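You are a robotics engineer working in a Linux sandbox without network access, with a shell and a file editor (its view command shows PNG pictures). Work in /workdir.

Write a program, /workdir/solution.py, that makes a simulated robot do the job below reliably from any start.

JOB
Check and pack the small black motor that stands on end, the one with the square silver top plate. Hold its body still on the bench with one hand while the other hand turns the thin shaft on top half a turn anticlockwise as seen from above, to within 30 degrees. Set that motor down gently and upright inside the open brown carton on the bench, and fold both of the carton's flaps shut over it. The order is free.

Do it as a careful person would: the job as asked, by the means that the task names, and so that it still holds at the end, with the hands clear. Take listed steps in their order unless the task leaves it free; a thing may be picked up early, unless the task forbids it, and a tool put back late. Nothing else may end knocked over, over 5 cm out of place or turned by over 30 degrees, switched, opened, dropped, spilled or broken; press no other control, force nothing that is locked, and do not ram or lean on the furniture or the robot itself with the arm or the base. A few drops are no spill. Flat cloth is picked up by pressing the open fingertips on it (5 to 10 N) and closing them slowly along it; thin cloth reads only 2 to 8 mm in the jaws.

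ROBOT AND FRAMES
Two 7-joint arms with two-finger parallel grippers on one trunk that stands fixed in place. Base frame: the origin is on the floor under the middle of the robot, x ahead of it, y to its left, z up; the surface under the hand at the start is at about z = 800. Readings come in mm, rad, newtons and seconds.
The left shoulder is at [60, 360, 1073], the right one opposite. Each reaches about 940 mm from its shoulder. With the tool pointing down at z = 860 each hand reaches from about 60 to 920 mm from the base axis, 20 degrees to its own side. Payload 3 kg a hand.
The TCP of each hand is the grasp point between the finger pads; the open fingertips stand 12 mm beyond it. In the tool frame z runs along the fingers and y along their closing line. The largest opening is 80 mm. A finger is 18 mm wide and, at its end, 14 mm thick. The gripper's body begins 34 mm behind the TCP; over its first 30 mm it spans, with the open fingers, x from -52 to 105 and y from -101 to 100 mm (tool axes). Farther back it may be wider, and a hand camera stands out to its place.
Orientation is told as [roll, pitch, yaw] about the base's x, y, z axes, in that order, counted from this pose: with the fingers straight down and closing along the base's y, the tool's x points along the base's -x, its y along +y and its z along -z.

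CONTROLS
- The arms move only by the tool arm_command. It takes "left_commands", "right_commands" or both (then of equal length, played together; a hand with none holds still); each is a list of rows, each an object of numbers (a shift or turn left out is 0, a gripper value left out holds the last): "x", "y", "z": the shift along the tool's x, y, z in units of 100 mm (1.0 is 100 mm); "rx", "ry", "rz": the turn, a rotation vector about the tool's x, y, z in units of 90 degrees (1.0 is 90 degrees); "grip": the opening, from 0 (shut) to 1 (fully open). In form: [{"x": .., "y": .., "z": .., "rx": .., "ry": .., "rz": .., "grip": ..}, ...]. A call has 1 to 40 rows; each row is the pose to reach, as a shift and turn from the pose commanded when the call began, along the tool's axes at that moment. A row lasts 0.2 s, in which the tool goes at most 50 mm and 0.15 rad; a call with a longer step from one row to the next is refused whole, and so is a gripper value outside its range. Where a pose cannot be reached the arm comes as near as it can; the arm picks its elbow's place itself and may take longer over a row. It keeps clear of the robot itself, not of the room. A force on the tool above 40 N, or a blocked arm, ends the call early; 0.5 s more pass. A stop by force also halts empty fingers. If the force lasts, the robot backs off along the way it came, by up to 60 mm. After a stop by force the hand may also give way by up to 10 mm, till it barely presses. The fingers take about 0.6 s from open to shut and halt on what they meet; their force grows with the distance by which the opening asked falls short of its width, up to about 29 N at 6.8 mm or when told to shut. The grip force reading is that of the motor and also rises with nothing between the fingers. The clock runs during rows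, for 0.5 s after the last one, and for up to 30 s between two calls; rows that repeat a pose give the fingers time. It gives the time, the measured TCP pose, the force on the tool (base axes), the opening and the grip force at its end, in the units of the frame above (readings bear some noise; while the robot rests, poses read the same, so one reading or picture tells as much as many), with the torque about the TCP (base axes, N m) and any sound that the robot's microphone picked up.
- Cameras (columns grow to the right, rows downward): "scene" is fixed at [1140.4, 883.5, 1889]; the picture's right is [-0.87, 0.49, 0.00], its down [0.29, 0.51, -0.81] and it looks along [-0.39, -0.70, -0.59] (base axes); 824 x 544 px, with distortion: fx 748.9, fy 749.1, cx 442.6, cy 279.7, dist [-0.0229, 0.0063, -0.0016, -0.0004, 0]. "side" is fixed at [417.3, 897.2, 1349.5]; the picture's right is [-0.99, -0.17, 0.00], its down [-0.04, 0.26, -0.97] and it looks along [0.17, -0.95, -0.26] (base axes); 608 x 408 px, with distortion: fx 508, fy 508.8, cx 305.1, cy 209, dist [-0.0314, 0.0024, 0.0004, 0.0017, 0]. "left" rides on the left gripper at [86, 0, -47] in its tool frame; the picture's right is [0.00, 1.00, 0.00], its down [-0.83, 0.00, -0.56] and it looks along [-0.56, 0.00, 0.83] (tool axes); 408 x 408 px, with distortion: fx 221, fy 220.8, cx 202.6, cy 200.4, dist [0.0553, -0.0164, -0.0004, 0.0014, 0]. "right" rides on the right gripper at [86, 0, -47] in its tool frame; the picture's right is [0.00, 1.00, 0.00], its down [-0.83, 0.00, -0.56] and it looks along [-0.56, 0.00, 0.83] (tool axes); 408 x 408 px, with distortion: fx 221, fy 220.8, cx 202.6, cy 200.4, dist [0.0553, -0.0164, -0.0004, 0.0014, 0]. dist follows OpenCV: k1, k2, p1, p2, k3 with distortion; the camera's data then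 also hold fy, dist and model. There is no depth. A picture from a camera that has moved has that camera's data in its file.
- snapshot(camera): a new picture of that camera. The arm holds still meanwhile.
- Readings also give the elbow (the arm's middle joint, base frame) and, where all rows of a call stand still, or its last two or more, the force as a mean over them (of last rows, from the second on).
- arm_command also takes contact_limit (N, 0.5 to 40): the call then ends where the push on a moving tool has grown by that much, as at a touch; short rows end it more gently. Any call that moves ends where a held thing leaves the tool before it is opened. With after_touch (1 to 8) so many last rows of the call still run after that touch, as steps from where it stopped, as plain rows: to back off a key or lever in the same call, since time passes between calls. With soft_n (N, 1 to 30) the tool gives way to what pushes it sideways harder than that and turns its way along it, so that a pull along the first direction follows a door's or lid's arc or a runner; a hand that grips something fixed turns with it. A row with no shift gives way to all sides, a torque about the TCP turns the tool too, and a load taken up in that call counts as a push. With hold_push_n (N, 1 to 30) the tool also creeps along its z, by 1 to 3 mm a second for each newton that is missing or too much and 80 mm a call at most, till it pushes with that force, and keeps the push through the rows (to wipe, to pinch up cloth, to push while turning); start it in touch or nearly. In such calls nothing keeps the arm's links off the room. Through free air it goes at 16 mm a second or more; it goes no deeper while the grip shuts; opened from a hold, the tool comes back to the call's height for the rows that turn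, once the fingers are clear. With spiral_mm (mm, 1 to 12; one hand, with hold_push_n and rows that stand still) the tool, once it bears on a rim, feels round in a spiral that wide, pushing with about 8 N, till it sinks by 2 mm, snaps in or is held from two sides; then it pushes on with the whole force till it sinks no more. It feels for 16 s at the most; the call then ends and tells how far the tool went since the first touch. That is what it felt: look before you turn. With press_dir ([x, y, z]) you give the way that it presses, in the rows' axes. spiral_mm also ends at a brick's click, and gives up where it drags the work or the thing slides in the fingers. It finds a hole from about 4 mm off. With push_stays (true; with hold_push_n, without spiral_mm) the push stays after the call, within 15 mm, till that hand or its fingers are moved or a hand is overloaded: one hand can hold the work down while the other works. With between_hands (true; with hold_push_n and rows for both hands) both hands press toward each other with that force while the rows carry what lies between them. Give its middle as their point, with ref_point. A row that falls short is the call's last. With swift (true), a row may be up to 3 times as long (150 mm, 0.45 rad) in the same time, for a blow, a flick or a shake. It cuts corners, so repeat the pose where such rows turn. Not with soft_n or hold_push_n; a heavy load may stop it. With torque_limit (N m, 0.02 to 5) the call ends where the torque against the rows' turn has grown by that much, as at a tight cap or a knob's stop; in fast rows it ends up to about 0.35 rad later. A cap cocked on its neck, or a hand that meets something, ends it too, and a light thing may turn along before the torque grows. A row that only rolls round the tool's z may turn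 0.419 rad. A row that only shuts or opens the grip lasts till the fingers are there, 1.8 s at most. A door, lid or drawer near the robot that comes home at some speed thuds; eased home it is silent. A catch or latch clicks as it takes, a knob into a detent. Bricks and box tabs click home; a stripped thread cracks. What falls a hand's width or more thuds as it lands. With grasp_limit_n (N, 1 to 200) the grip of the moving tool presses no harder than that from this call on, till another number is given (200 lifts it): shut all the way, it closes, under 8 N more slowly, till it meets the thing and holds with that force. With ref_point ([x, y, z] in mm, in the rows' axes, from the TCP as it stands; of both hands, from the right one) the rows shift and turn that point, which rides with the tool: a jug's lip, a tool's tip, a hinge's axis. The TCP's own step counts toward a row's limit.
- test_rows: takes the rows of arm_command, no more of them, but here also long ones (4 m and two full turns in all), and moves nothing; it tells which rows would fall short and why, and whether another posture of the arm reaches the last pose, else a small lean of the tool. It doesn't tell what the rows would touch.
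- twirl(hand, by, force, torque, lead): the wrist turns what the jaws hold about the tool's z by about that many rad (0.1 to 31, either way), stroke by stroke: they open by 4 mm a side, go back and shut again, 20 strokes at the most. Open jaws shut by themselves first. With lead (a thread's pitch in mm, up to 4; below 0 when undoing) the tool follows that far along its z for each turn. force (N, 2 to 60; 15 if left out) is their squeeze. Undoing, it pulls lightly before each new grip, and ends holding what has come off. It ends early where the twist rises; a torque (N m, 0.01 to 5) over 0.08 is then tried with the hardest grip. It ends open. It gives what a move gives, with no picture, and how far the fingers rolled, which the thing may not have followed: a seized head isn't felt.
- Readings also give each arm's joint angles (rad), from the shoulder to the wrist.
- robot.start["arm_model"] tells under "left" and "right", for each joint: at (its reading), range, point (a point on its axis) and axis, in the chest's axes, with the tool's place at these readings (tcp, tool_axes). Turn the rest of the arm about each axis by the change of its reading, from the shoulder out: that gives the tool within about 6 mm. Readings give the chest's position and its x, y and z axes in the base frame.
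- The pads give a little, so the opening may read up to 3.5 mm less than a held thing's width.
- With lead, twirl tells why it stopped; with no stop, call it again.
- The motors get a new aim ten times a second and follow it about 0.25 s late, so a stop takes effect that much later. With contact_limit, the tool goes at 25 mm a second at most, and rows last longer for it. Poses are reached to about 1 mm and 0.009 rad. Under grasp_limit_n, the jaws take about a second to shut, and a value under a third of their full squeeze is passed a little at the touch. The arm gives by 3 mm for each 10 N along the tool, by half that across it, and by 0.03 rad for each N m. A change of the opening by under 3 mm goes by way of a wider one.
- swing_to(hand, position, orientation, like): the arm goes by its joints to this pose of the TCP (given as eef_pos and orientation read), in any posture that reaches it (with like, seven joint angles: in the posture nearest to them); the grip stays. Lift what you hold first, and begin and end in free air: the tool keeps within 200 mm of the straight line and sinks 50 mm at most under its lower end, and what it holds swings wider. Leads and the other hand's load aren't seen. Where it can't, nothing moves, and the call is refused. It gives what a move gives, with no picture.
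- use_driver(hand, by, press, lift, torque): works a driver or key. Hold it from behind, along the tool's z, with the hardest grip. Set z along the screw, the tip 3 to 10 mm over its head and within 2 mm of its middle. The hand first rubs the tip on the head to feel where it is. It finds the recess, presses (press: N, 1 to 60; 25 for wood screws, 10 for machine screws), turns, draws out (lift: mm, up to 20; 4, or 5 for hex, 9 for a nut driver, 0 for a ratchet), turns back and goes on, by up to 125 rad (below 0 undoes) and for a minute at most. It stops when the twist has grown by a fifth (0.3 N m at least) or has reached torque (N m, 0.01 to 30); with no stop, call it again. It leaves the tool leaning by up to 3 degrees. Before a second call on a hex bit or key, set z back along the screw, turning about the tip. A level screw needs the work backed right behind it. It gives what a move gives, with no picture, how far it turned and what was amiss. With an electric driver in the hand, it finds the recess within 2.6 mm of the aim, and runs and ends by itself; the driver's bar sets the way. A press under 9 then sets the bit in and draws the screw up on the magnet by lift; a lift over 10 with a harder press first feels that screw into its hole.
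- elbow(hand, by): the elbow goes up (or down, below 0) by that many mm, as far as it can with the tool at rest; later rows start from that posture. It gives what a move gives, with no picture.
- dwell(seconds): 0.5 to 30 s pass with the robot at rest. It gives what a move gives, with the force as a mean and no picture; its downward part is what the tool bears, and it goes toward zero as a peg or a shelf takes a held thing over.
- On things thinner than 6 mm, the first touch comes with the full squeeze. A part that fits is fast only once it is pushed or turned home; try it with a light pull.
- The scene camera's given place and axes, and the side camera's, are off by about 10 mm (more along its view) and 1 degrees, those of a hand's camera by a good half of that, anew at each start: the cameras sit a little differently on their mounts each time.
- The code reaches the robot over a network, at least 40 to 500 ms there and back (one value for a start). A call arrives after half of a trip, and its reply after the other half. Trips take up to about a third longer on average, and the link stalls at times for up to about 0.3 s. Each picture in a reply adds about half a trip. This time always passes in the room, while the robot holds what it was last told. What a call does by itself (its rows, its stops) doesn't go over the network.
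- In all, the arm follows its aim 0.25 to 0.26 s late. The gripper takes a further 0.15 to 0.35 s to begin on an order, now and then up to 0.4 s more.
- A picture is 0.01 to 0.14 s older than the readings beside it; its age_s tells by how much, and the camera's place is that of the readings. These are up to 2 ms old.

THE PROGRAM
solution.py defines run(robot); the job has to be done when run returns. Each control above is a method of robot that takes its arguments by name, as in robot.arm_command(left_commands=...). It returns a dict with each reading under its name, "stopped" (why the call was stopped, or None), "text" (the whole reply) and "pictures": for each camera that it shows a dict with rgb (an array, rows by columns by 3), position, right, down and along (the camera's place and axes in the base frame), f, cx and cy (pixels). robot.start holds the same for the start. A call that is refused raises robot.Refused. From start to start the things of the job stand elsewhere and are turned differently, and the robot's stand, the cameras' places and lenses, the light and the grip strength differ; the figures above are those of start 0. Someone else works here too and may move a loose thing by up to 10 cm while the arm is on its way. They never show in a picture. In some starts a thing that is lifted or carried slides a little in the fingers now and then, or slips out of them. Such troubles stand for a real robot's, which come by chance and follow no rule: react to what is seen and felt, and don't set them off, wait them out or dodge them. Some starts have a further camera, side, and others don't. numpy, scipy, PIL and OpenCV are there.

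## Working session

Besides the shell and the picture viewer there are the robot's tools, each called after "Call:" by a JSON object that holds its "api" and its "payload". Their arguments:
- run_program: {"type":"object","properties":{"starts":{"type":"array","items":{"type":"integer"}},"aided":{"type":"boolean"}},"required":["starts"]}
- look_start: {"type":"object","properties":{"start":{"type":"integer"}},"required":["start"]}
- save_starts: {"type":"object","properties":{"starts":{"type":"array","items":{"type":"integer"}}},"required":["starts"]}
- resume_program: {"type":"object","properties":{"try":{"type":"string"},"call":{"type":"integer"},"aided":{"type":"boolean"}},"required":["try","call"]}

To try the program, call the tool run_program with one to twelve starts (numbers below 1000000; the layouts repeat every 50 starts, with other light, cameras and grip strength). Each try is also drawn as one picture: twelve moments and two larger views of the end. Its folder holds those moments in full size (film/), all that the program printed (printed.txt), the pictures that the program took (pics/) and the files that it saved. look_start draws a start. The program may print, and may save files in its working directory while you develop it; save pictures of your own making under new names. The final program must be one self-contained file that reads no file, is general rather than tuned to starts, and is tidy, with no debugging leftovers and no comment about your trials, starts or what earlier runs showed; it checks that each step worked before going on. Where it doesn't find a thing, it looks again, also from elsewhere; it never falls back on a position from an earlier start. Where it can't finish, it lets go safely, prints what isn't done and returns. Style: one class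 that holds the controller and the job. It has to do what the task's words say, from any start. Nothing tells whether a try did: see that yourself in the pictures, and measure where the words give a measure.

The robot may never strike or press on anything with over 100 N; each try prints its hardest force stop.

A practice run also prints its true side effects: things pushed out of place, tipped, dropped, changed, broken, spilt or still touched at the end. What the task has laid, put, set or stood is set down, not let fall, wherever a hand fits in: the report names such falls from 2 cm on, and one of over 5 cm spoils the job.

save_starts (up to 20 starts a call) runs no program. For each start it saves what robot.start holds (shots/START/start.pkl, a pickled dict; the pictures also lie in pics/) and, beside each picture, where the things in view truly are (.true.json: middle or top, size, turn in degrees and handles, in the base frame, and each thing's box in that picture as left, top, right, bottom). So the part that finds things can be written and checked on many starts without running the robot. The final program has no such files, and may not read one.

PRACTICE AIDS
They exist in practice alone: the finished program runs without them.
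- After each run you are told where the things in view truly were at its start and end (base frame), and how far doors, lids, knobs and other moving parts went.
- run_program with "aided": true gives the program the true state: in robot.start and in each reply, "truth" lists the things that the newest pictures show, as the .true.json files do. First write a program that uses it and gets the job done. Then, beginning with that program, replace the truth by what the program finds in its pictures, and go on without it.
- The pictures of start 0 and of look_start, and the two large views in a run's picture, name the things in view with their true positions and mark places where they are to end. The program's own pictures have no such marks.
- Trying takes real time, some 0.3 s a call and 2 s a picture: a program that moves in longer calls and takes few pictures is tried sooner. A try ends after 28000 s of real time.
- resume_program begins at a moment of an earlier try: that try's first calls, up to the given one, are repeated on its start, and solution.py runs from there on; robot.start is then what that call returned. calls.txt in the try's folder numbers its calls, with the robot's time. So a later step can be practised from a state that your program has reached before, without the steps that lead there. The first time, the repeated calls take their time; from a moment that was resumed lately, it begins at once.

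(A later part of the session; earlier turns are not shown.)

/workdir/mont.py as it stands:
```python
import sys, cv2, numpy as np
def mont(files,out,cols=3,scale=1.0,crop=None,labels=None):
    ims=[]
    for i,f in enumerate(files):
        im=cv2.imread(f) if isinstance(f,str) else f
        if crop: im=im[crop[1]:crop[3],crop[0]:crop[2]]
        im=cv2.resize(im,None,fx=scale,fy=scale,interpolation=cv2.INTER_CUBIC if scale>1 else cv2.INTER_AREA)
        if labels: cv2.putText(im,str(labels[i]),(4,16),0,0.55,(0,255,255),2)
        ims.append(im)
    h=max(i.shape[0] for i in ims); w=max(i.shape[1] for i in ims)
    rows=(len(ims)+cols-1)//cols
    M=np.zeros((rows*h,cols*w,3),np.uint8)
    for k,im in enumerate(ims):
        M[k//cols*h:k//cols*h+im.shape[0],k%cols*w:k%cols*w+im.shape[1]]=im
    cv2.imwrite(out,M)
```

View /workdir/v/a.png

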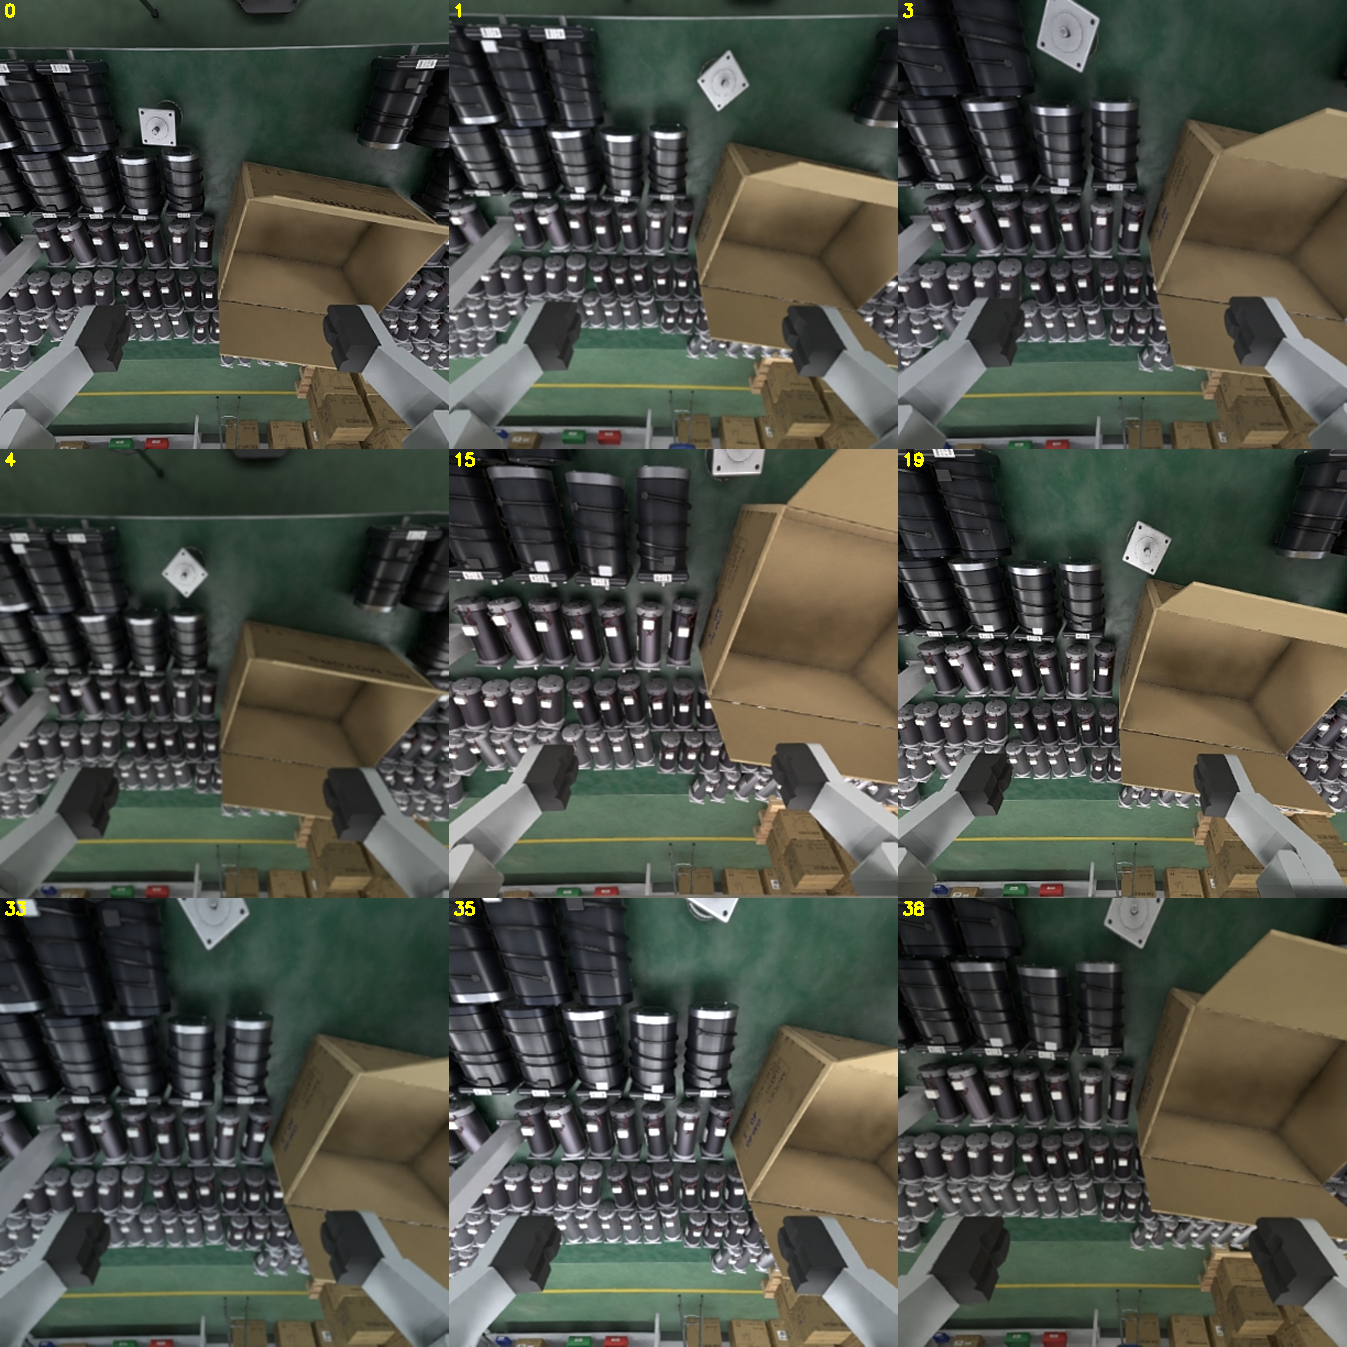

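View /workdir/v/b.png

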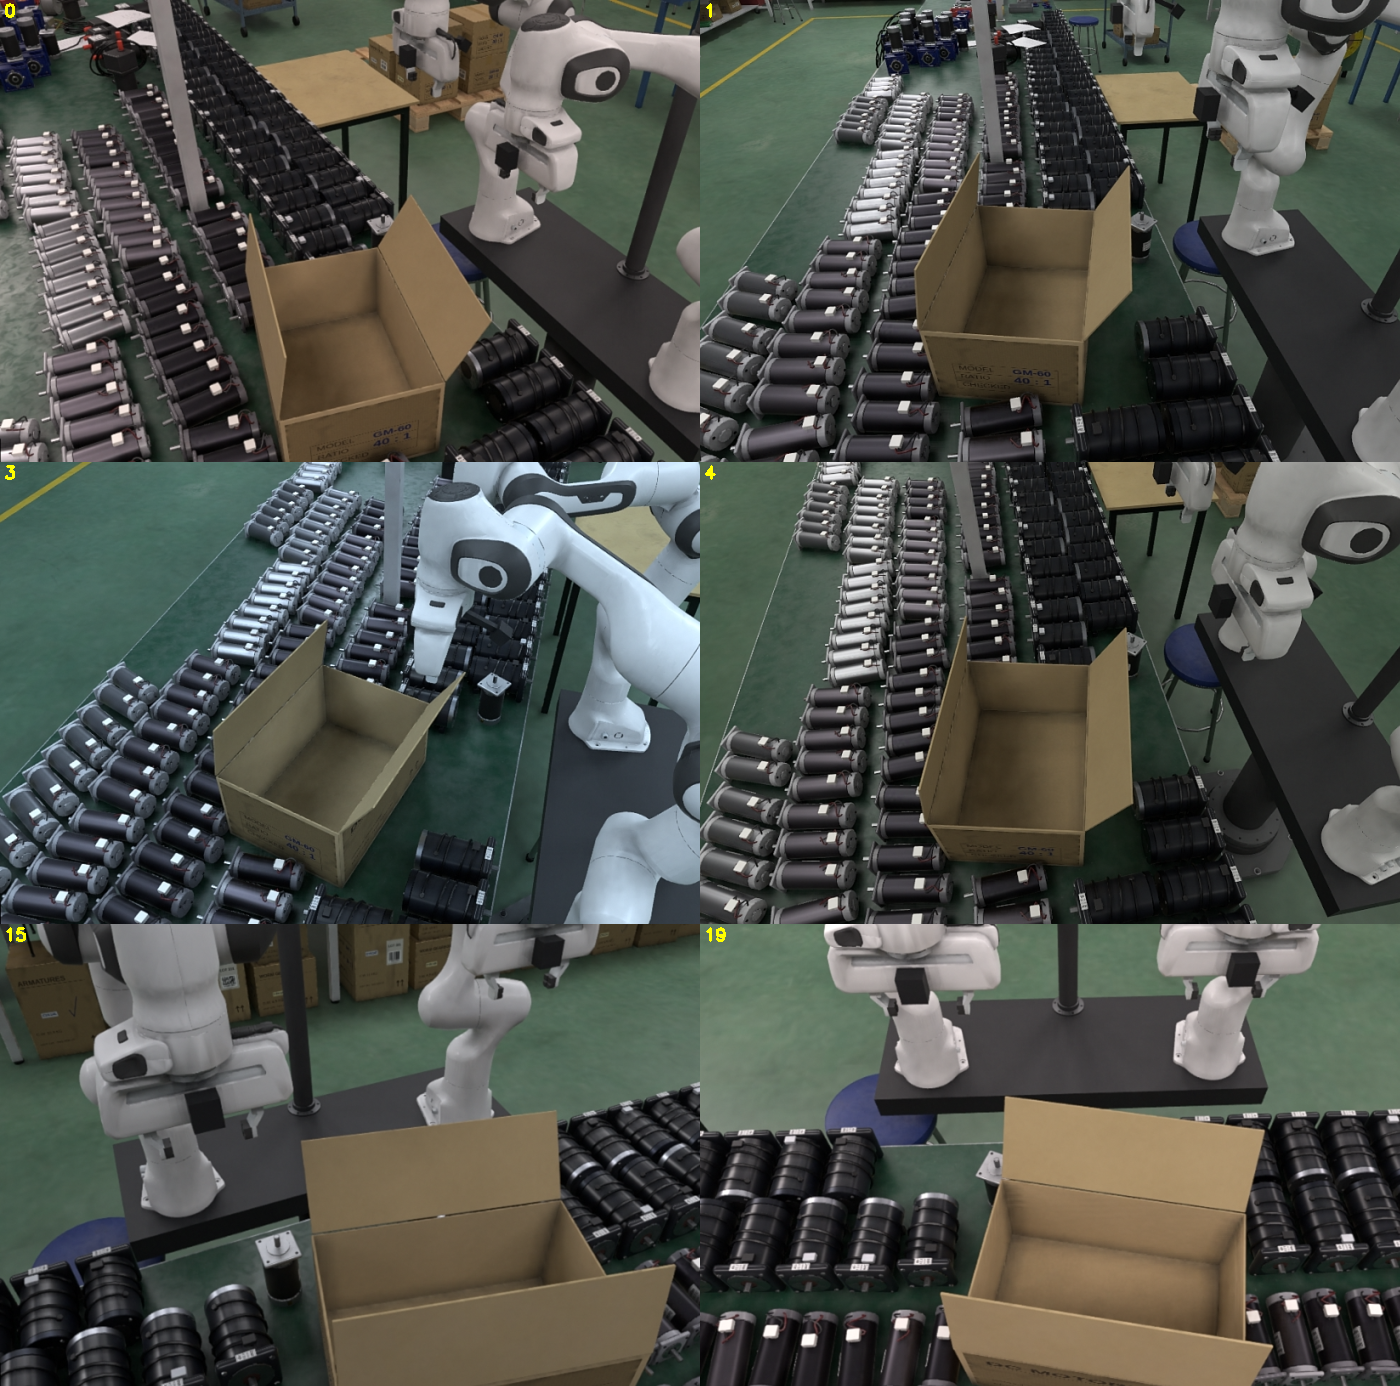

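```bash
cd /workdir; cat > base.py <<'E'
import numpy as np, cv2, time, pickle
from scipy.spatial.transform import Rotation as Rot
R0=np.diag([-1.,1,-1])
def rpy2R(o): return Rot.from_euler('xyz',o).as_matrix()@R0
def R2rpy(R): return Rot.from_matrix(R@R0).as_euler('xyz')
def Rz(a): return Rot.from_euler('z',a,degrees=True).as_matrix()
def Ry(a): return Rot.from_euler('y',a,degrees=True).as_matrix()
def Rx(a): return Rot.from_euler('x',a,degrees=True).as_matrix()
class B:
    def __init__(s,robot):
        s.r=robot; s.last=robot.start; s.truth={}; s.take(robot.start)
    def take(s,rep):
        s.last=rep
        for t in rep.get('truth',[]) or []:
            s.truth[t['name']]=t
        return rep
    def pose(s,h): return np.array(s.last[h+'_eef_pos'],float), rpy2R(s.last[h+'_orientation'])
    def rows(s,h,way,step=45,ang=0.13,grip=None):
        p0,Ra=s.pose(h); p,R=p0,Ra; out=[]
        for q,Q in way:
            q=np.array(q,float); Q=R if Q is None else Q
            rv=Rot.from_matrix(R.T@Q).as_rotvec()
            n=max(1,int(np.ceil(max(np.linalg.norm(q-p)/step,np.linalg.norm(rv)/ang))))
            for i in range(1,n+1):
                pp=p+(q-p)*i/n; RR=R@Rot.from_rotvec(rv*i/n).as_matrix()
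                d=Ra.T@(pp-p0)/100; w=Rot.from_matrix(Ra.T@RR).as_rotvec()/(np.pi/2)
                row=dict(x=d[0],y=d[1],z=d[2],rx=w[0],ry=w[1],rz=w[2])
                row={k:float(v) for k,v in row.items()}
                if grip is not None: row['grip']=grip
                out.append(row)
            p,R=q,Q
        return out
    def go(s,h,p,R=None,step=45,ang=0.13,grip=None,**kw):
        return s.path(h,[(p,R)],step,ang,grip,**kw)
    def path(s,h,way,step=45,ang=0.13,grip=None,**kw):
        rows=s.rows(h,way,step,ang,grip)
        rep=s.take(s.r.arm_command(**{h+'_commands':rows},**kw))
        s.show(h,'go'); return rep
    def grip(s,h,g,n=1,**kw):
        rep=s.take(s.r.arm_command(**{h+'_commands':[dict(grip=g)]*n},**kw)); s.show(h,'grip'); return rep
    def swing(s,h,p,R,like=None):
        kw={} if like is None else dict(like=[float(v) for v in like])
        rep=s.take(s.r.swing_to(hand=h,position=[float(v) for v in p],orientation=[float(v) for v in R2rpy(R)],**kw)); s.show(h,'swing'); return rep
    def snap(s,c):
        return s.take(s.r.snapshot(camera=c))['pictures'][c]
    def show(s,h,tag=''):
        l=s.last
        print(tag,h,'t',l['t'],'p',l[h+'_eef_pos'],'o',l[h+'_orientation'],'F',l[h+'_contact_force'],'T',l[h+'_wrist_torque'],'gap',l[h+'_finger_gap'],l[h+'_grip_force'],'q',l[h+'_joint angles'],'stop',l['stopped'],list(l.get('pictures',{})))
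E
cat base.py > solution.py; cat >> solution.py <<'E'
def run(robot):
    b=B(robot); print(robot.start.keys()); print(b.truth.keys())
    m=np.array(b.truth['black motor']['centre'])
    t=time.time()
    r=b.go('right',[m[0]-20,m[1],1100],R0); print(r['text'],r.keys(),time.time()-t)
    r=b.snap('right'); print(b.last['text'],b.last.keys())
    b.go('right',[m[0],m[1],1000],R0); b.snap('right')
    b.go('right',[m[0],m[1],970],R0); b.snap('right');b.snap('side')
    b.go('right',[m[0],m[1]-60,1250],R0)
    R=Rz(-70)@Ry(-50)@R0
    z=R[:,2]
    rows=b.rows('left',[([400,0,1200],R0),(m-z*150,R)])
    print(robot.test_rows(left_commands=rows))
    b.path('left',[([400,0,1200],R0),(m-z*150,R)]); b.snap('left'); b.snap('scene'); b.snap('side')
    b.go('left',m-z*80,R); b.snap('left'); b.snap('side')
E
```

```text
(no output)
```

Call:
{"api": "run_program", "payload": {"starts": [0], "aided": true}}

```text
start 0: the program crashed; ended at 2 s after 2 calls; force stops 0; side effects: none; picture: runs/003_start0/film.png
truly, at the start (base frame, mm): black motor middle [472.0, -313.0, 862.0], turned -4.0 degrees; black motor shaft middle [472.0, -313.0, 940.0], turned to 0.0 degrees (shut 0.0, open 360.0); open carton top [770.0, 30.0, 804.0], turned 78.0 degrees; open carton back flap middle [587.0, 69.0, 1066.0], turned to 120.1 degrees (shut 0.0, open 190.0); open carton front flap middle [905.0, 1.0, 1075.0], turned to 80.0 degrees (shut 0.0, open 190.0); brake motor middle [441.0, 154.0, 849.0], turned 180.0 degrees
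truly, at the end (base frame, mm): black motor middle [472.0, -313.0, 862.0], turned -4.0 degrees; black motor shaft middle [472.0, -313.0, 940.0], turned to 0.0 degrees (shut 0.0, open 360.0); open carton top [770.0, 30.0, 804.0], turned 78.0 degrees; open carton back flap middle [587.0, 69.0, 1066.0], turned to 120.1 degrees (shut 0.0, open 190.0); open carton front flap middle [905.0, 1.0, 1075.0], turned to 80.0 degrees (shut 0.0, open 190.0); brake motor middle [441.0, -470.0, 849.0], turned -180.0 degrees; brake motor middle [623.0, -288.0, 849.0], turned -1.0 degrees; brake motor middle [630.0, -396.0, 849.0], turned -3.0 degrees; brake motor middle [625.0, -504.0, 849.0], turned 1.0 degrees; brake motor middle [442.0, -574.0, 849.0], turned -179.0 degrees; brake motor middle [622.0, -612.0, 849.0], turned 0.0 degrees; brake motor middle [439.0, -678.0, 849.0], turned -178.0 degrees; brake motor middle [441.0, 154.0, 849.0], turned 180.0 degrees
truly, parts that move: black motor shaft turns from 0 (shut) to 360 (open) degrees: 0 at the start, 0 to 0 on the way, 0 at the end; open carton back flap turns from 0 (shut) to 190 (open) degrees: 120.1 at the start, 120.1 to 120.1 on the way, 120.1 at the end; open carton front flap turns from 0 (shut) to 190 (open) degrees: 80 at the start, 80 to 80 on the way, 80 at the end
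 'open carton', 'open carton back flap', 'open carton front flap', 'brake motor'])
go right t 1.9 p [451.7, -312.5, 1100.9] o [0.002, 0.002, 0.002] F [-0.6, 1.1, 0.4] T [-0.06, -0.04, 0.01] gap 80.2 0.1 q [0.12, -0.494, 0.0, 2.489, 0.002, 1.148, 0.119] stop None []
t: 1.9
left_eef_pos: [458.8, 157.3, 1296.9]
left_orientation: [0.0, 0.0, 0.0]
left_contact_force: [-0.5, -0.1, -0.3]
left_wrist_torque: [0.03, -0.02, 0.03]
left_finger_gap: 80.1
left_grip_force: 0.1
left_joint angles: [0.283, -0.318, 0.15, 1.826, 0.047, 1.63, 0.428]
left_elbow: [35.4, 354.9, 1396.6]
right_eef_pos: [451.7, -312.5, 1100.9]
right_orientation: [0.002, 0.002, 0.002]
right_contact_force: [-0.6, 1.1, 0.4]
right_wrist_torque: [-0.06, -0.04, 0.01]
right_finger_gap: 80.2
right_grip_force: 0.1
right_joint angles: [0.12, -0.494, 0.0, 2.489, 0.002, 1.148, 0.119]
right_elbow: [-18.9, -367.5, 1388.9]
right joints allow a turn about the tool's z of: [2.967, -4.712]
chest position: [-0.1, 0.4, 1072.8]
chest axes: [[1.0, 0.0, 0.0001], [0.0, 1.0, -0.0002], [-0.0001, 0.0002, 1.0]] dict_keys(['stopped', 'text', 't', 'left_eef_pos', 'left_orientation', 'left_contact_force', 'left_wrist_torque', 'left_finger_gap', 'left_grip_force', 'left_joint angles', 'left_elbow', 'right_eef_pos', 'right_orientation', 'right_contact_force', 'right_wrist_torque', 'right_finger_gap', 'right_grip_force', 'right_joint angles', 'right_elbow', "right joints allow a turn about the tool's z of", 'chest position', 'chest axes', 'truth', 'pictures']) 3.1041862964630127
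taken dict_keys(['stopped', 'text', 'taken', 'truth', 'pictures'])
Traceback (most recent call last):
  File "solution.py", line 55, in run
    b.go('right',[m[0],m[1],1000],R0); b.snap('right')
    ~~~~^^^^^^^^^^^^^^^^^^^^^^^^^^^^^
  File "solution.py", line 34, in go
    return s.path(h,[(p,R)],step,ang,grip,**kw)
           ~~~~~~^^^^^^^^^^^^^^^^^^^^^^^^^^^^^^
  File "solution.py", line 36, in path
    rows=s.rows(h,way,step,ang,grip)
  File "solution.py", line 19, in rows
    p0,Ra=s.pose(h); p,R=p0,Ra; out=[]
          ~~~~~~^^^
  File "solution.py", line 17, in pose
    def pose(s,h): return np.array(s.last[h+'_eef_pos'],float), rpy2R(s.last[h+'_orientation'])
                                   ~~~~~~^^^^^^^^^^^^^^
KeyError: 'right_eef_pos'
```

```bash
cd /workdir; python3 - <<'E'
s=open('base.py').read()
s=s.replace("        s.last=rep\n","        if 't' in rep: s.last=rep\n")
open('base.py','w').write(s)
E
cat base.py > solution.py; cat >> solution.py <<'E'
def run(robot):
    b=B(robot)
    m=np.array(b.truth['black motor']['centre'])
    r=b.go('right',[m[0]-20,m[1],1100],R0)
    r=b.snap('right')
    b.go('right',[m[0],m[1],1000],R0); b.snap('right')
    b.go('right',[m[0],m[1],970],R0); b.snap('right');b.snap('side')
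    b.go('right',[m[0],m[1]-60,1250],R0)
    R=Rz(-70)@Ry(-50)@R0
    z=R[:,2]
    rows=b.rows('left',[([400,0,1200],R0),(m-z*150,R)])
    print(robot.test_rows(left_commands=rows))
    b.path('left',[([400,0,1200],R0),(m-z*150,R)]); b.snap('left'); b.snap('scene'); b.snap('side')
    b.go('left',m-z*80,R); b.snap('left'); b.snap('side')
E
```

```text
(no output)
```

Call:
{"api": "run_program", "payload": {"starts": [0], "aided": true}}

```text
start 0: the program ran to its end; ended at 12 s after 16 calls; force stops 0; side effects: none; picture: runs/004_start0/film.png
truly, at the start (base frame, mm): black motor middle [472.0, -313.0, 862.0], turned -4.0 degrees; black motor shaft middle [472.0, -313.0, 940.0], turned to 0.0 degrees (shut 0.0, open 360.0); open carton top [770.0, 30.0, 804.0], turned 78.0 degrees; open carton back flap middle [587.0, 69.0, 1066.0], turned to 120.1 degrees (shut 0.0, open 190.0); open carton front flap middle [905.0, 1.0, 1075.0], turned to 80.0 degrees (shut 0.0, open 190.0); brake motor middle [441.0, 154.0, 849.0], turned 180.0 degrees
truly, at the end (base frame, mm): black motor middle [472.0, -313.0, 862.0], turned -4.0 degrees; black motor shaft middle [472.0, -313.0, 940.0], turned to 0.0 degrees (shut 0.0, open 360.0); open carton top [770.0, 30.0, 804.0], turned 78.0 degrees; open carton back flap middle [587.0, 69.0, 1066.0], turned to 120.1 degrees (shut 0.0, open 190.0); open carton front flap middle [905.0, 1.0, 1075.0], turned to 80.0 degrees (shut 0.0, open 190.0); brake motor middle [623.0, -288.0, 849.0], turned -1.0 degrees; brake motor middle [441.0, -470.0, 849.0], turned -180.0 degrees; brake motor middle [630.0, -396.0, 849.0], turned -3.0 degrees; brake motor middle [625.0, -504.0, 849.0], turned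 1.0 degrees; brake motor middle [442.0, -574.0, 849.0], turned -179.0 degrees; slim motor middle [832.0, -251.0, 833.0], turned -6.0 degrees; slim motor middle [840.0, -326.0, 833.0], turned -4.0 degrees; brake motor middle [622.0, -612.0, 849.0], turned 0.0 degrees; slim motor middle [840.0, -400.0, 833.0], turned 3.0 degrees; brake motor middle [441.0, 154.0, 849.0], turned 180.0 degrees; brake motor middle [439.0, -678.0, 849.0], turned -178.0 degrees
truly, parts that move: black motor shaft turns from 0 (shut) to 360 (open) degrees: 0 at the start, 0 to 0 on the way, 0 at the end; open carton back flap turns from 0 (shut) to 190 (open) degrees: 120.1 at the start, 120.1 to 120.1 on the way, 120.1 at the end; open carton front flap turns from 0 (shut) to 190 (open) degrees: 80 at the start, 80 to 80 on the way, 80 at the end
F [0.0, -0.1, 0.1] T [-0.01, -0.02, 0.02] gap 80.2 0.0 q [0.113, -0.248, -0.002, 2.628, 0.0, 0.761, 0.112] stop None []
go right t 6.1 p [471.1, -372.7, 1249.0] o [0.002, -0.002, 0.0] F [-0.5, 0.1, 0.1] T [0.0, 0.0, -0.02] gap 80.2 0.1 q [0.059, -0.457, -0.07, 2.077, -0.03, 1.518, -0.002] stop None []
{'stopped': None, 'text': 'every row is in reach', 'every row is in reach': '', 'truth': [{'name': 'black motor', 'centre': [472.0, -313.0, 862.0], 'size': [66.0, 66.0, 125.0], 'yaw': -4.0, 'tilt': 0, 'foot_top_z': [800.0, 925.0]}, {'name': 'black motor shaft', 'centre': [472.0, -313.0, 940.0], 'moves': 'turns', 'axis': [0.0, 0.0, 1.0], 'pivot': [472.0, -313.0, 800.0], 'now': 0.0, 'shut_open': [0.0, 360.0]}, {'name': 'open carton', 'top': [770.0, 30.0, 804.0], 'size': [404.0, 284.0], 'yaw': 78.0}, {'name': 'open carton back flap', 'centre': [587.0, 69.0, 1066.0], 'handles': [[555.0, 76.0, 1121.0]], 'moves': 'turns', 'axis': [-0.21, -0.98, 0.0], 'pivot':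 [623.0, 61.0, 1002.0], 'now': 120.1, 'shut_open': [0.0, 190.0]}, {'name': 'open carton front flap', 'centre': [905.0, 1.0, 1075.0], 'handles': [[894.0, 4.0, 1138.0]], 'moves': 'turns', 'axis': [0.21, 0.98, 0.0], 'pivot': [917.0, -1.0, 1002.0], 'now': 80.0, 'shut_open': [0.0, 190.0]}, {'name': 'brake motor', 'centre': [441.0, -470.0, 849.0], 'size': [174.0, 96.0, 99.0], 'yaw': -180.0, 'tilt': 0, 'foot_top_z': [800.0, 899.0]}, {'name': 'brake motor', 'centre': [630.0, -396.0, 849.0], 'size': [174.0, 96.0, 99.0], 'yaw': -3.0, 'tilt': 0, 'foot_top_z': [800.0, 899.0]}, {'name': 'brake motor', 'centre': [623.0, -288.0, 849.0], 'size': [174.0, 96.0, 99.0], 'yaw': -1.0, 'tilt': 0, 'foot_top_z': [800.0, 899.0]}, {'name': 'brake motor', 'centre': [625.0, -504.0, 849.0], 'size': [174.0, 96.0, 99.0], 'yaw': 1.0, 'tilt': 0, 'foot_top_z': [800.0, 899.0]}, {'name': 'brake motor', 'centre': [441.0, 154.0, 849.0], 'size': [174.0, 96.0, 99.0], 'yaw': 180.0, 'tilt': 0, 'foot_top_z': [800.0, 899.0]}, {'name': 'brake motor', 'centre': [442.0, -574.0, 849.0], 'size': [174.0, 96.0, 99.0], 'yaw': -179.0, 'tilt': 0, 'foot_top_z': [800.0, 899.0]}], 'pictures': {}}
go left t 10.3 p [432.8, -204.8, 959.0] o [0.0, -0.874, -1.225] F [-1.1, -0.1, 0.9] T [0.02, -0.02, -0.01] gap 80.1 0.0 q [0.346, 0.525, 0.625, 2.206, -0.138, -0.323, -0.302] stop None []
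go left t 11.4 p [451.3, -255.0, 913.0] o [-0.006, -0.871, -1.216] F [-0.3, -0.3, 0.4] T [-0.01, 0.04, -0.03] gap 80.1 0.0 q [0.539, 0.71, 0.483, 1.983, -0.077, -0.311, -0.353] stop None []
```

```bash
cd /workdir; ls runs/004_start0 runs/004_start0/pics runs/004_start0/film; cat runs/004_start0/calls.txt; python3 -c "
from mont import *
import glob
F=sorted(glob.glob('runs/004_start0/pics/*.png')); F=[f for f in F if '000_' not in f]; print(F)
mont([f for f in F if 'left' in f or 'right' in f],'v/a.png',3,1.3)
mont([f for f in F if 'side' in f or 'scene' in f],'v/b.png',2,1.0)
"
```

```text
runs/004_start0:
calls.txt
film
film.png
pics
printed.txt
solution.py

runs/004_start0/film:
00_0s.png
01_0s.png
02_6s.png
03_6s.png
04_6s.png
05_6s.png
06_10s.png
07_10s.png
08_10s.png
09_10s.png
10_12s.png
11_12s.png

runs/004_start0/pics:
000_left.json
000_left.png
000_right.json
000_right.png
000_scene.json
000_scene.png
000_side.json
000_side.png
002_right.json
002_right.png
004_right.json
004_right.png
006_right.json
006_right.png
007_side.json
007_side.png
012_left.json
012_left.png
013_scene.json
013_scene.png
014_side.json
014_side.png
016_left.json
016_left.png
017_side.json
017_side.png
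1 2.0 s arm_command
2 2.0 s snapshot
3 3.2 s arm_command
4 3.2 s snapshot
5 4.0 s arm_command
6 4.1 s snapshot
7 4.1 s snapshot
8 6.1 s arm_command
9 6.2 s test_rows
10 10.3 s arm_command
11 10.3 s snapshot
12 10.4 s snapshot
13 10.5 s snapshot
14 11.4 s arm_command
15 11.5 s snapshot
16 11.6 s snapshot
['runs/004_start0/pics/002_right.png', 'runs/004_start0/pics/004_right.png', 'runs/004_start0/pics/006_right.png', 'runs/004_start0/pics/007_side.png', 'runs/004_start0/pics/012_left.png', 'runs/004_start0/pics/013_scene.png', 'runs/004_start0/pics/014_side.png', 'runs/004_start0/pics/016_left.png', 'runs/004_start0/pics/017_side.png']
```

View /workdir/v/a.png

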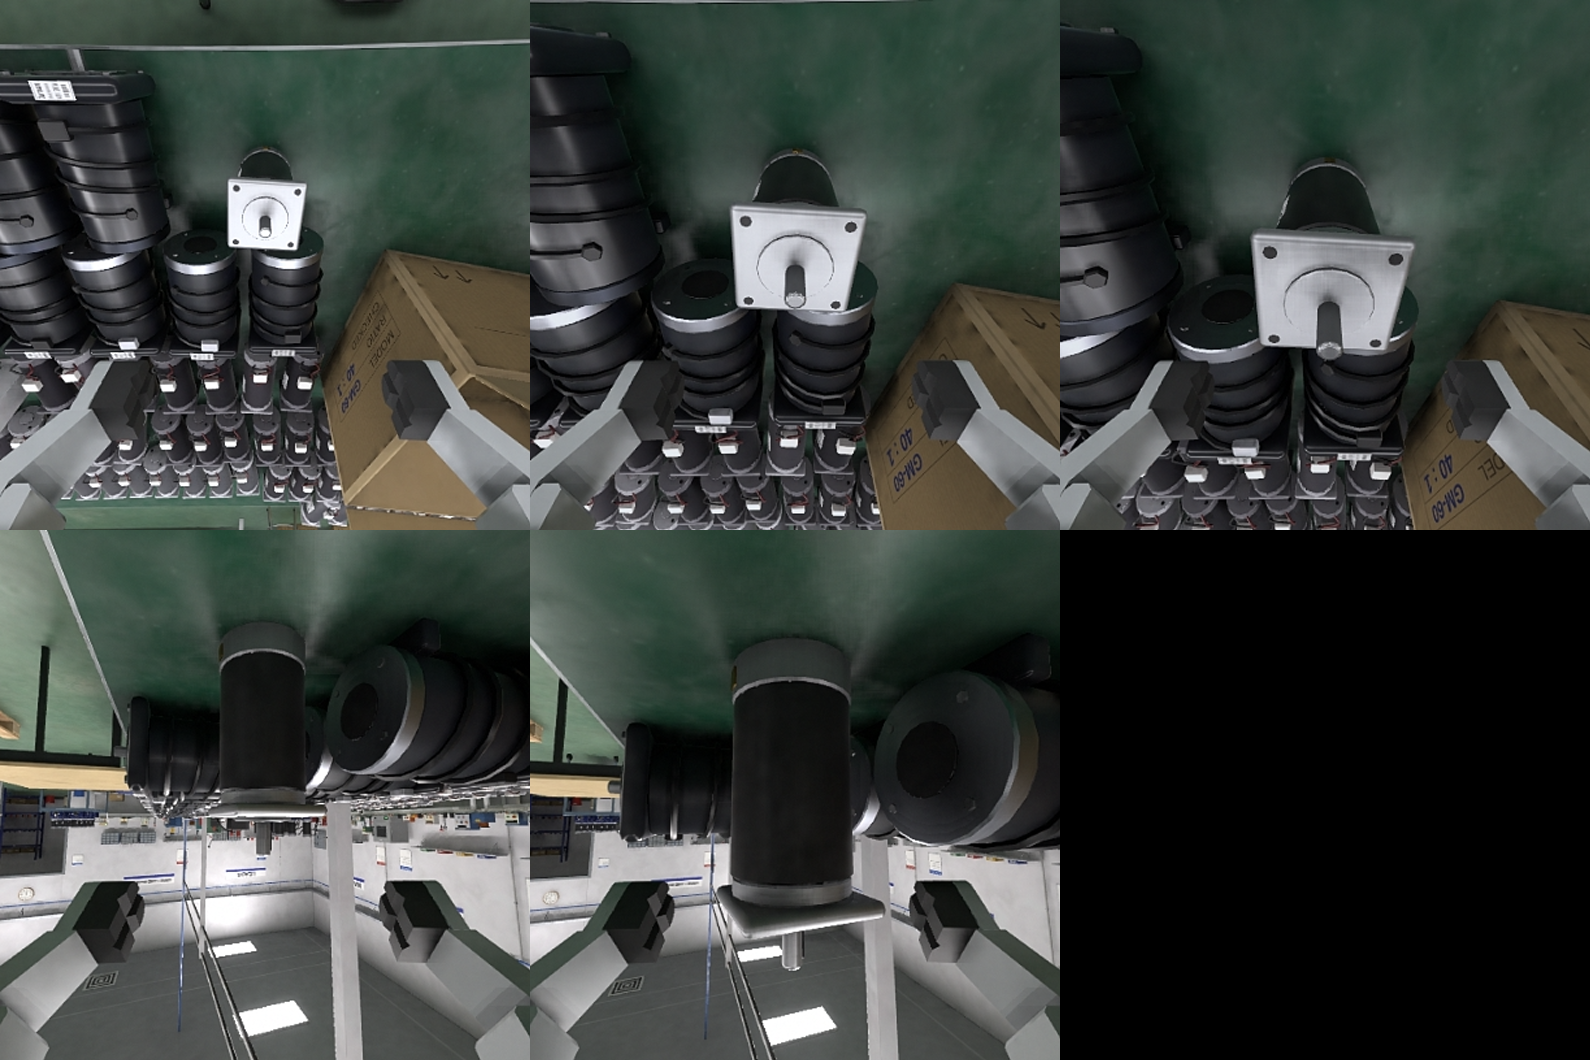

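View /workdir/v/b.png

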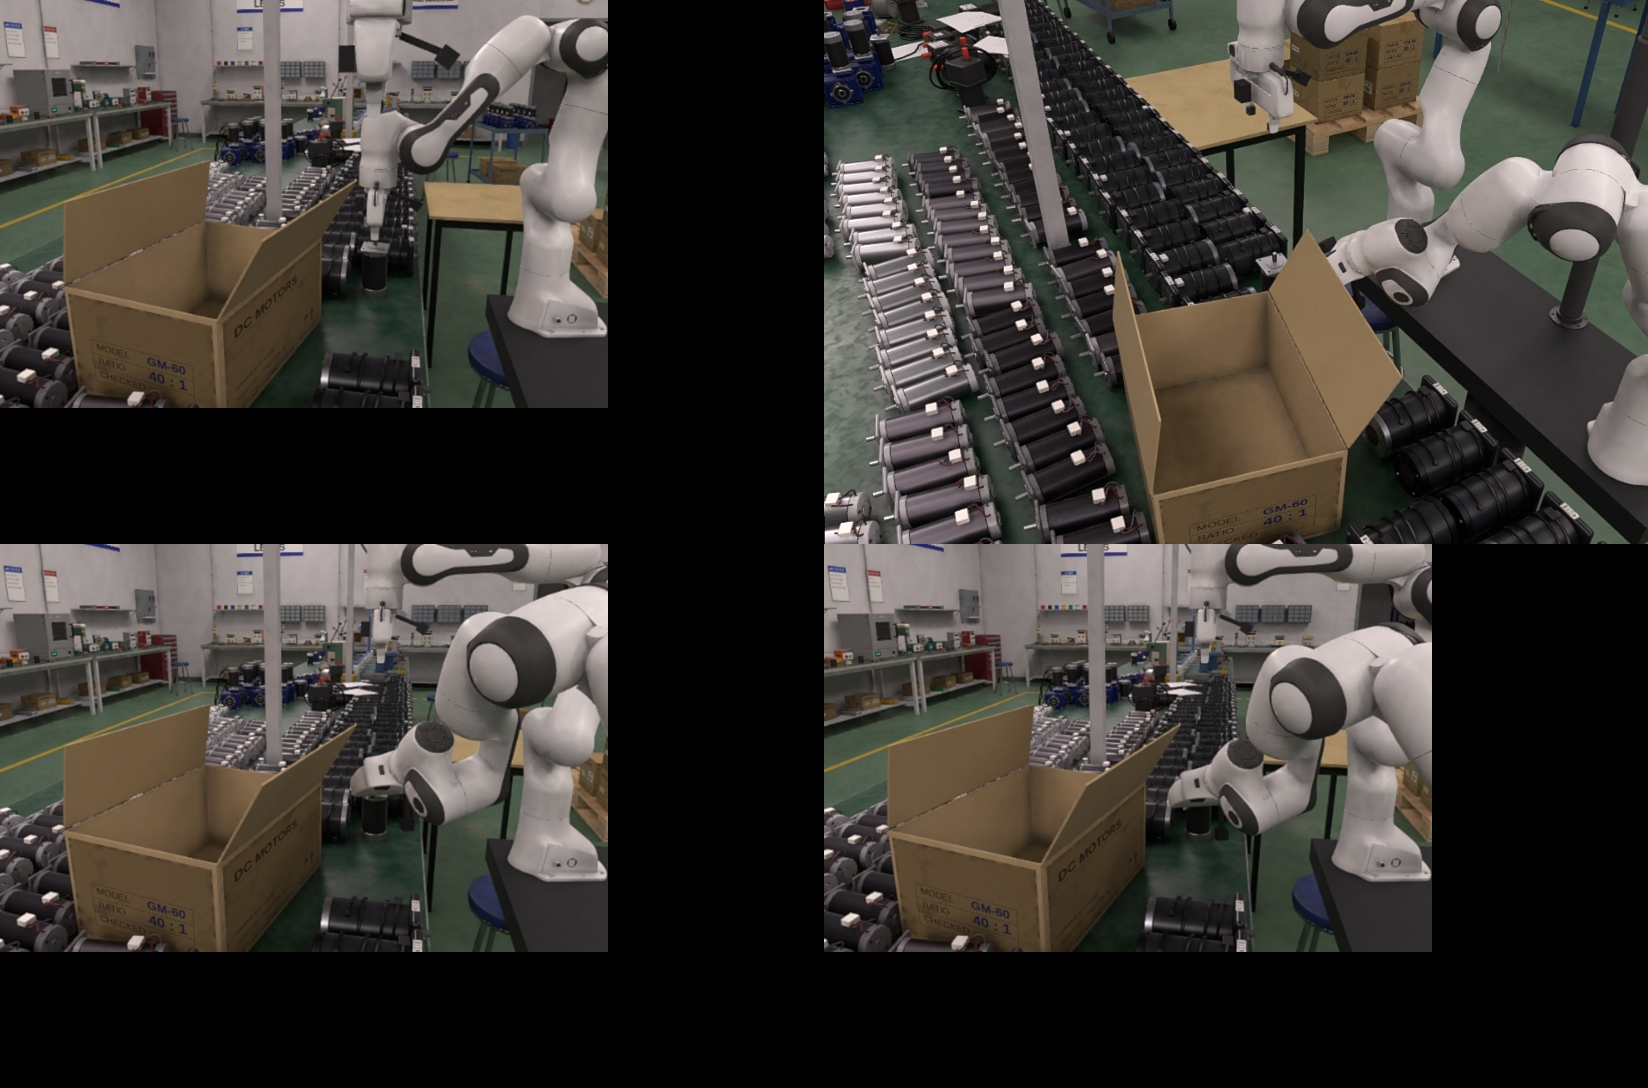

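```bash
cd /workdir; cat base.py > solution.py; cat >> solution.py <<'E'
def run(robot):
    b=B(robot)
    def ang(n): return b.truth['open carton %s flap'%n]['now']
    f=b.truth['open carton back flap']; piv=np.array(f['pivot']); yaw=np.radians(78)
    a=np.array([np.cos(yaw),np.sin(yaw),0]); n=np.array([a[1],-a[0],0]); up=np.array([0,0,1.])
    h='right'
    b.grip(h,0)
    R=Rz(-12)@Ry(-30)@R0
    base=piv-a*80
    def tip(th,r,off): 
        t=np.radians(th); return base+r*(np.cos(t)*n+np.sin(t)*up)+off*(-np.sin(t)*n+np.cos(t)*up)
    def tcp(th,r,off,R): return tip(th,r,off)-R[:,2]*6
    b.go(h,tcp(120,130,60,R)+up*80,R)
    b.go(h,tcp(120,130,40,R),R); b.snap('side'); b.snap('right')
    for th in (110,90,70,50,30,15,5,0,-3,-6):
        b.go(h,tcp(th,125,12,R),R,step=20); print(th,ang('back'))
        if th in (90,0): b.snap('side')
    print(robot.dwell(seconds=1)['right_contact_force'])
    b.go(h,tcp(0,125,80,R),R,step=10); print('off',ang('back'))
    for i in range(4):
        b.take(robot.dwell(seconds=3)); print(ang('back'))
    b.snap('side'); b.snap('scene')
E
```

```text
(no output)
```

Call:
{"api": "run_program", "payload": {"starts": [0], "aided": true}}

```text
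start 0: the program ran to its end; ended at 29 s after 25 calls; force stops 0; side effects: line carton back is still touched; picture: runs/005_start0/film.png
truly, at the start (base frame, mm): black motor middle [472.0, -313.0, 862.0], turned -4.0 degrees; black motor shaft middle [472.0, -313.0, 940.0], turned to 0.0 degrees (shut 0.0, open 360.0); open carton top [770.0, 30.0, 804.0], turned 78.0 degrees; open carton back flap middle [587.0, 69.0, 1066.0], turned to 120.1 degrees (shut 0.0, open 190.0); open carton front flap middle [905.0, 1.0, 1075.0], turned to 80.0 degrees (shut 0.0, open 190.0); brake motor middle [441.0, 154.0, 849.0], turned 180.0 degrees
truly, at the end (base frame, mm): black motor middle [472.0, -313.0, 862.0], turned -4.0 degrees; black motor shaft middle [472.0, -313.0, 940.0], turned to 0.0 degrees (shut 0.0, open 360.0); open carton top [770.0, 30.0, 804.0], turned 78.0 degrees; open carton back flap middle [592.0, 68.0, 1069.0], turned to 115.3 degrees (shut 0.0, open 190.0); open carton front flap middle [905.0, 1.0, 1075.0], turned to 79.9 degrees (shut 0.0, open 190.0); brake motor middle [441.0, 154.0, 849.0], turned 180.0 degrees; open carton middle [770.0, 30.0, 900.0], turned 78.0 degrees; brake motor middle [440.0, 258.0, 849.0], turned 178.0 degrees; brake motor middle [623.0, -288.0, 849.0], turned -1.0 degrees
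truly, parts that move: black motor shaft turns from 0 (shut) to 360 (open) degrees: 0 at the start, 0 to 0 on the way, 0 at the end; open carton back flap turns from 0 (shut) to 190 (open) degrees: 120.1 at the start, 115.3 to 120.1 on the way, 115.3 at the end; open carton front flap turns from 0 (shut) to 190 (open) degrees: 80 at the start, 79.9 to 80 on the way, 79.9 at the end
169.5] o [-0.003, -0.524, -0.209] F [-0.2, -0.6, -0.4] T [0.06, 0.03, 0.02] gap 0.0 22.3 q [0.168, -0.18, 0.614, 2.091, -0.415, 0.946, 1.201] stop None []
go right t 4.5 p [505.5, 4.7, 1100.0] o [-0.002, -0.524, -0.206] F [-0.4, 0.1, -1.1] T [0.0, -0.05, 0.01] gap 0.0 22.4 q [0.14, -0.077, 0.625, 2.169, -0.546, 0.805, 1.316] stop None []
go right t 5.8 p [540.4, -2.9, 1114.8] o [0.007, -0.522, -0.211] F [0.3, 0.7, -0.7] T [0.01, 0.01, 0.0] gap 0.0 22.4 q [0.119, -0.024, 0.6, 2.087, -0.552, 0.82, 1.26] stop None []
110 115.7
go right t 6.5 p [540.3, -2.8, 1115.0] o [0.007, -0.522, -0.211] F [-0.3, -1.1, 0.0] T [0.04, 0.02, -0.02] gap 0.0 22.2 q [0.119, -0.026, 0.6, 2.087, -0.552, 0.82, 1.262] stop None []
90 115.7
go right t 7.3 p [540.2, -2.8, 1115.0] o [0.007, -0.522, -0.211] F [-0.6, -0.4, -0.6] T [0.01, 0.01, -0.04] gap 0.0 22.5 q [0.119, -0.026, 0.6, 2.087, -0.552, 0.82, 1.262] stop None []
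70 115.7
go right t 8.1 p [540.3, -2.8, 1115.0] o [0.007, -0.522, -0.211] F [-0.1, -0.1, -0.2] T [0.03, 0.02, -0.04] gap 0.0 21.6 q [0.119, -0.026, 0.6, 2.087, -0.552, 0.82, 1.262] stop None []
50 115.7
go right t 8.8 p [540.2, -2.8, 1115.0] o [0.007, -0.522, -0.211] F [-0.3, 0.3, -0.6] T [0.03, -0.01, 0.01] gap 0.0 22.7 q [0.119, -0.026, 0.6, 2.087, -0.552, 0.82, 1.262] stop None []
30 115.7
go right t 9.6 p [540.9, -3.4, 1115.0] o [0.007, -0.522, -0.211] F [-1.0, -0.8, -0.5] T [0.03, 0.04, -0.01] gap 0.0 22.5 q [0.117, -0.024, 0.6, 2.087, -0.553, 0.819, 1.26] stop None []
15 115.4
go right t 10.3 p [541.0, -3.4, 1115.0] o [0.007, -0.522, -0.211] F [0.4, 0.8, 0.7] T [-0.02, -0.01, 0.0] gap 0.0 22.5 q [0.117, -0.024, 0.6, 2.087, -0.553, 0.819, 1.26] stop None []
5 115.3
go right t 11.1 p [541.0, -3.4, 1115.0] o [0.007, -0.522, -0.211] F [-0.6, 0.1, 0.3] T [-0.01, 0.03, 0.03] gap 0.0 22.9 q [0.117, -0.024, 0.6, 2.087, -0.553, 0.819, 1.26] stop None []
0 115.3
go right t 11.9 p [541.0, -3.4, 1115.0] o [0.007, -0.522, -0.211] F [0.1, 0.5, 0.1] T [0.01, -0.02, 0.01] gap 0.0 22.6 q [0.117, -0.024, 0.6, 2.087, -0.553, 0.819, 1.26] stop None []
-3 115.3
go right t 12.6 p [541.0, -3.4, 1115.0] o [0.007, -0.522, -0.211] F [-0.2, 0.0, 0.5] T [-0.03, 0.0, 0.01] gap 0.0 22.2 q [0.117, -0.024, 0.6, 2.087, -0.553, 0.819, 1.26] stop None []
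-6 115.3
[0.7, 0.3, 0.1]
go right t 15.0 p [541.0, -3.4, 1115.0] o [0.007, -0.522, -0.211] F [0.5, -0.3, -0.7] T [0.0, -0.01, -0.01] gap 0.0 22.4 q [0.117, -0.024, 0.6, 2.087, -0.553, 0.819, 1.26] stop None []
off 115.3
115.3
115.3
115.3
115.3
```

```bash
cd /workdir; cat $(ls -d runs/* | tail -1)/printed.txt | cut -c1-220
```

```text
grip right t 1.6 p [447.2, -188.5, 1353.8] o [0.0, 0.0, 0.0] F [-0.4, 0.9, 0.3] T [-0.02, -0.02, 0.02] gap 0.0 22.2 q [0.199, -0.33, 0.162, 1.681, 0.054, 1.785, 0.365] stop None []
go right t 3.5 p [488.5, 6.9, 1169.5] o [-0.003, -0.524, -0.209] F [-0.2, -0.6, -0.4] T [0.06, 0.03, 0.02] gap 0.0 22.3 q [0.168, -0.18, 0.614, 2.091, -0.415, 0.946, 1.201] stop None []
go right t 4.5 p [505.5, 4.7, 1100.0] o [-0.002, -0.524, -0.206] F [-0.4, 0.1, -1.1] T [0.0, -0.05, 0.01] gap 0.0 22.4 q [0.14, -0.077, 0.625, 2.169, -0.546, 0.805, 1.316] stop None []
go right t 5.8 p [540.4, -2.9, 1114.8] o [0.007, -0.522, -0.211] F [0.3, 0.7, -0.7] T [0.01, 0.01, 0.0] gap 0.0 22.4 q [0.119, -0.024, 0.6, 2.087, -0.552, 0.82, 1.26] stop None []
110 115.7
go right t 6.5 p [540.3, -2.8, 1115.0] o [0.007, -0.522, -0.211] F [-0.3, -1.1, 0.0] T [0.04, 0.02, -0.02] gap 0.0 22.2 q [0.119, -0.026, 0.6, 2.087, -0.552, 0.82, 1.262] stop None []
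90 115.7
go right t 7.3 p [540.2, -2.8, 1115.0] o [0.007, -0.522, -0.211] F [-0.6, -0.4, -0.6] T [0.01, 0.01, -0.04] gap 0.0 22.5 q [0.119, -0.026, 0.6, 2.087, -0.552, 0.82, 1.262] stop None []
70 115.7
go right t 8.1 p [540.3, -2.8, 1115.0] o [0.007, -0.522, -0.211] F [-0.1, -0.1, -0.2] T [0.03, 0.02, -0.04] gap 0.0 21.6 q [0.119, -0.026, 0.6, 2.087, -0.552, 0.82, 1.262] stop None []
50 115.7
go right t 8.8 p [540.2, -2.8, 1115.0] o [0.007, -0.522, -0.211] F [-0.3, 0.3, -0.6] T [0.03, -0.01, 0.01] gap 0.0 22.7 q [0.119, -0.026, 0.6, 2.087, -0.552, 0.82, 1.262] stop None []
30 115.7
go right t 9.6 p [540.9, -3.4, 1115.0] o [0.007, -0.522, -0.211] F [-1.0, -0.8, -0.5] T [0.03, 0.04, -0.01] gap 0.0 22.5 q [0.117, -0.024, 0.6, 2.087, -0.553, 0.819, 1.26] stop None []
15 115.4
go right t 10.3 p [541.0, -3.4, 1115.0] o [0.007, -0.522, -0.211] F [0.4, 0.8, 0.7] T [-0.02, -0.01, 0.0] gap 0.0 22.5 q [0.117, -0.024, 0.6, 2.087, -0.553, 0.819, 1.26] stop None []
5 115.3
go right t 11.1 p [541.0, -3.4, 1115.0] o [0.007, -0.522, -0.211] F [-0.6, 0.1, 0.3] T [-0.01, 0.03, 0.03] gap 0.0 22.9 q [0.117, -0.024, 0.6, 2.087, -0.553, 0.819, 1.26] stop None []
0 115.3
go right t 11.9 p [541.0, -3.4, 1115.0] o [0.007, -0.522, -0.211] F [0.1, 0.5, 0.1] T [0.01, -0.02, 0.01] gap 0.0 22.6 q [0.117, -0.024, 0.6, 2.087, -0.553, 0.819, 1.26] stop None []
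-3 115.3
go right t 12.6 p [541.0, -3.4, 1115.0] o [0.007, -0.522, -0.211] F [-0.2, 0.0, 0.5] T [-0.03, 0.0, 0.01] gap 0.0 22.2 q [0.117, -0.024, 0.6, 2.087, -0.553, 0.819, 1.26] stop None []
-6 115.3
[0.7, 0.3, 0.1]
go right t 15.0 p [541.0, -3.4, 1115.0] o [0.007, -0.522, -0.211] F [0.5, -0.3, -0.7] T [0.0, -0.01, -0.01] gap 0.0 22.4 q [0.117, -0.024, 0.6, 2.087, -0.553, 0.819, 1.26] stop None []
off 115.3
115.3
115.3
115.3
115.3
```

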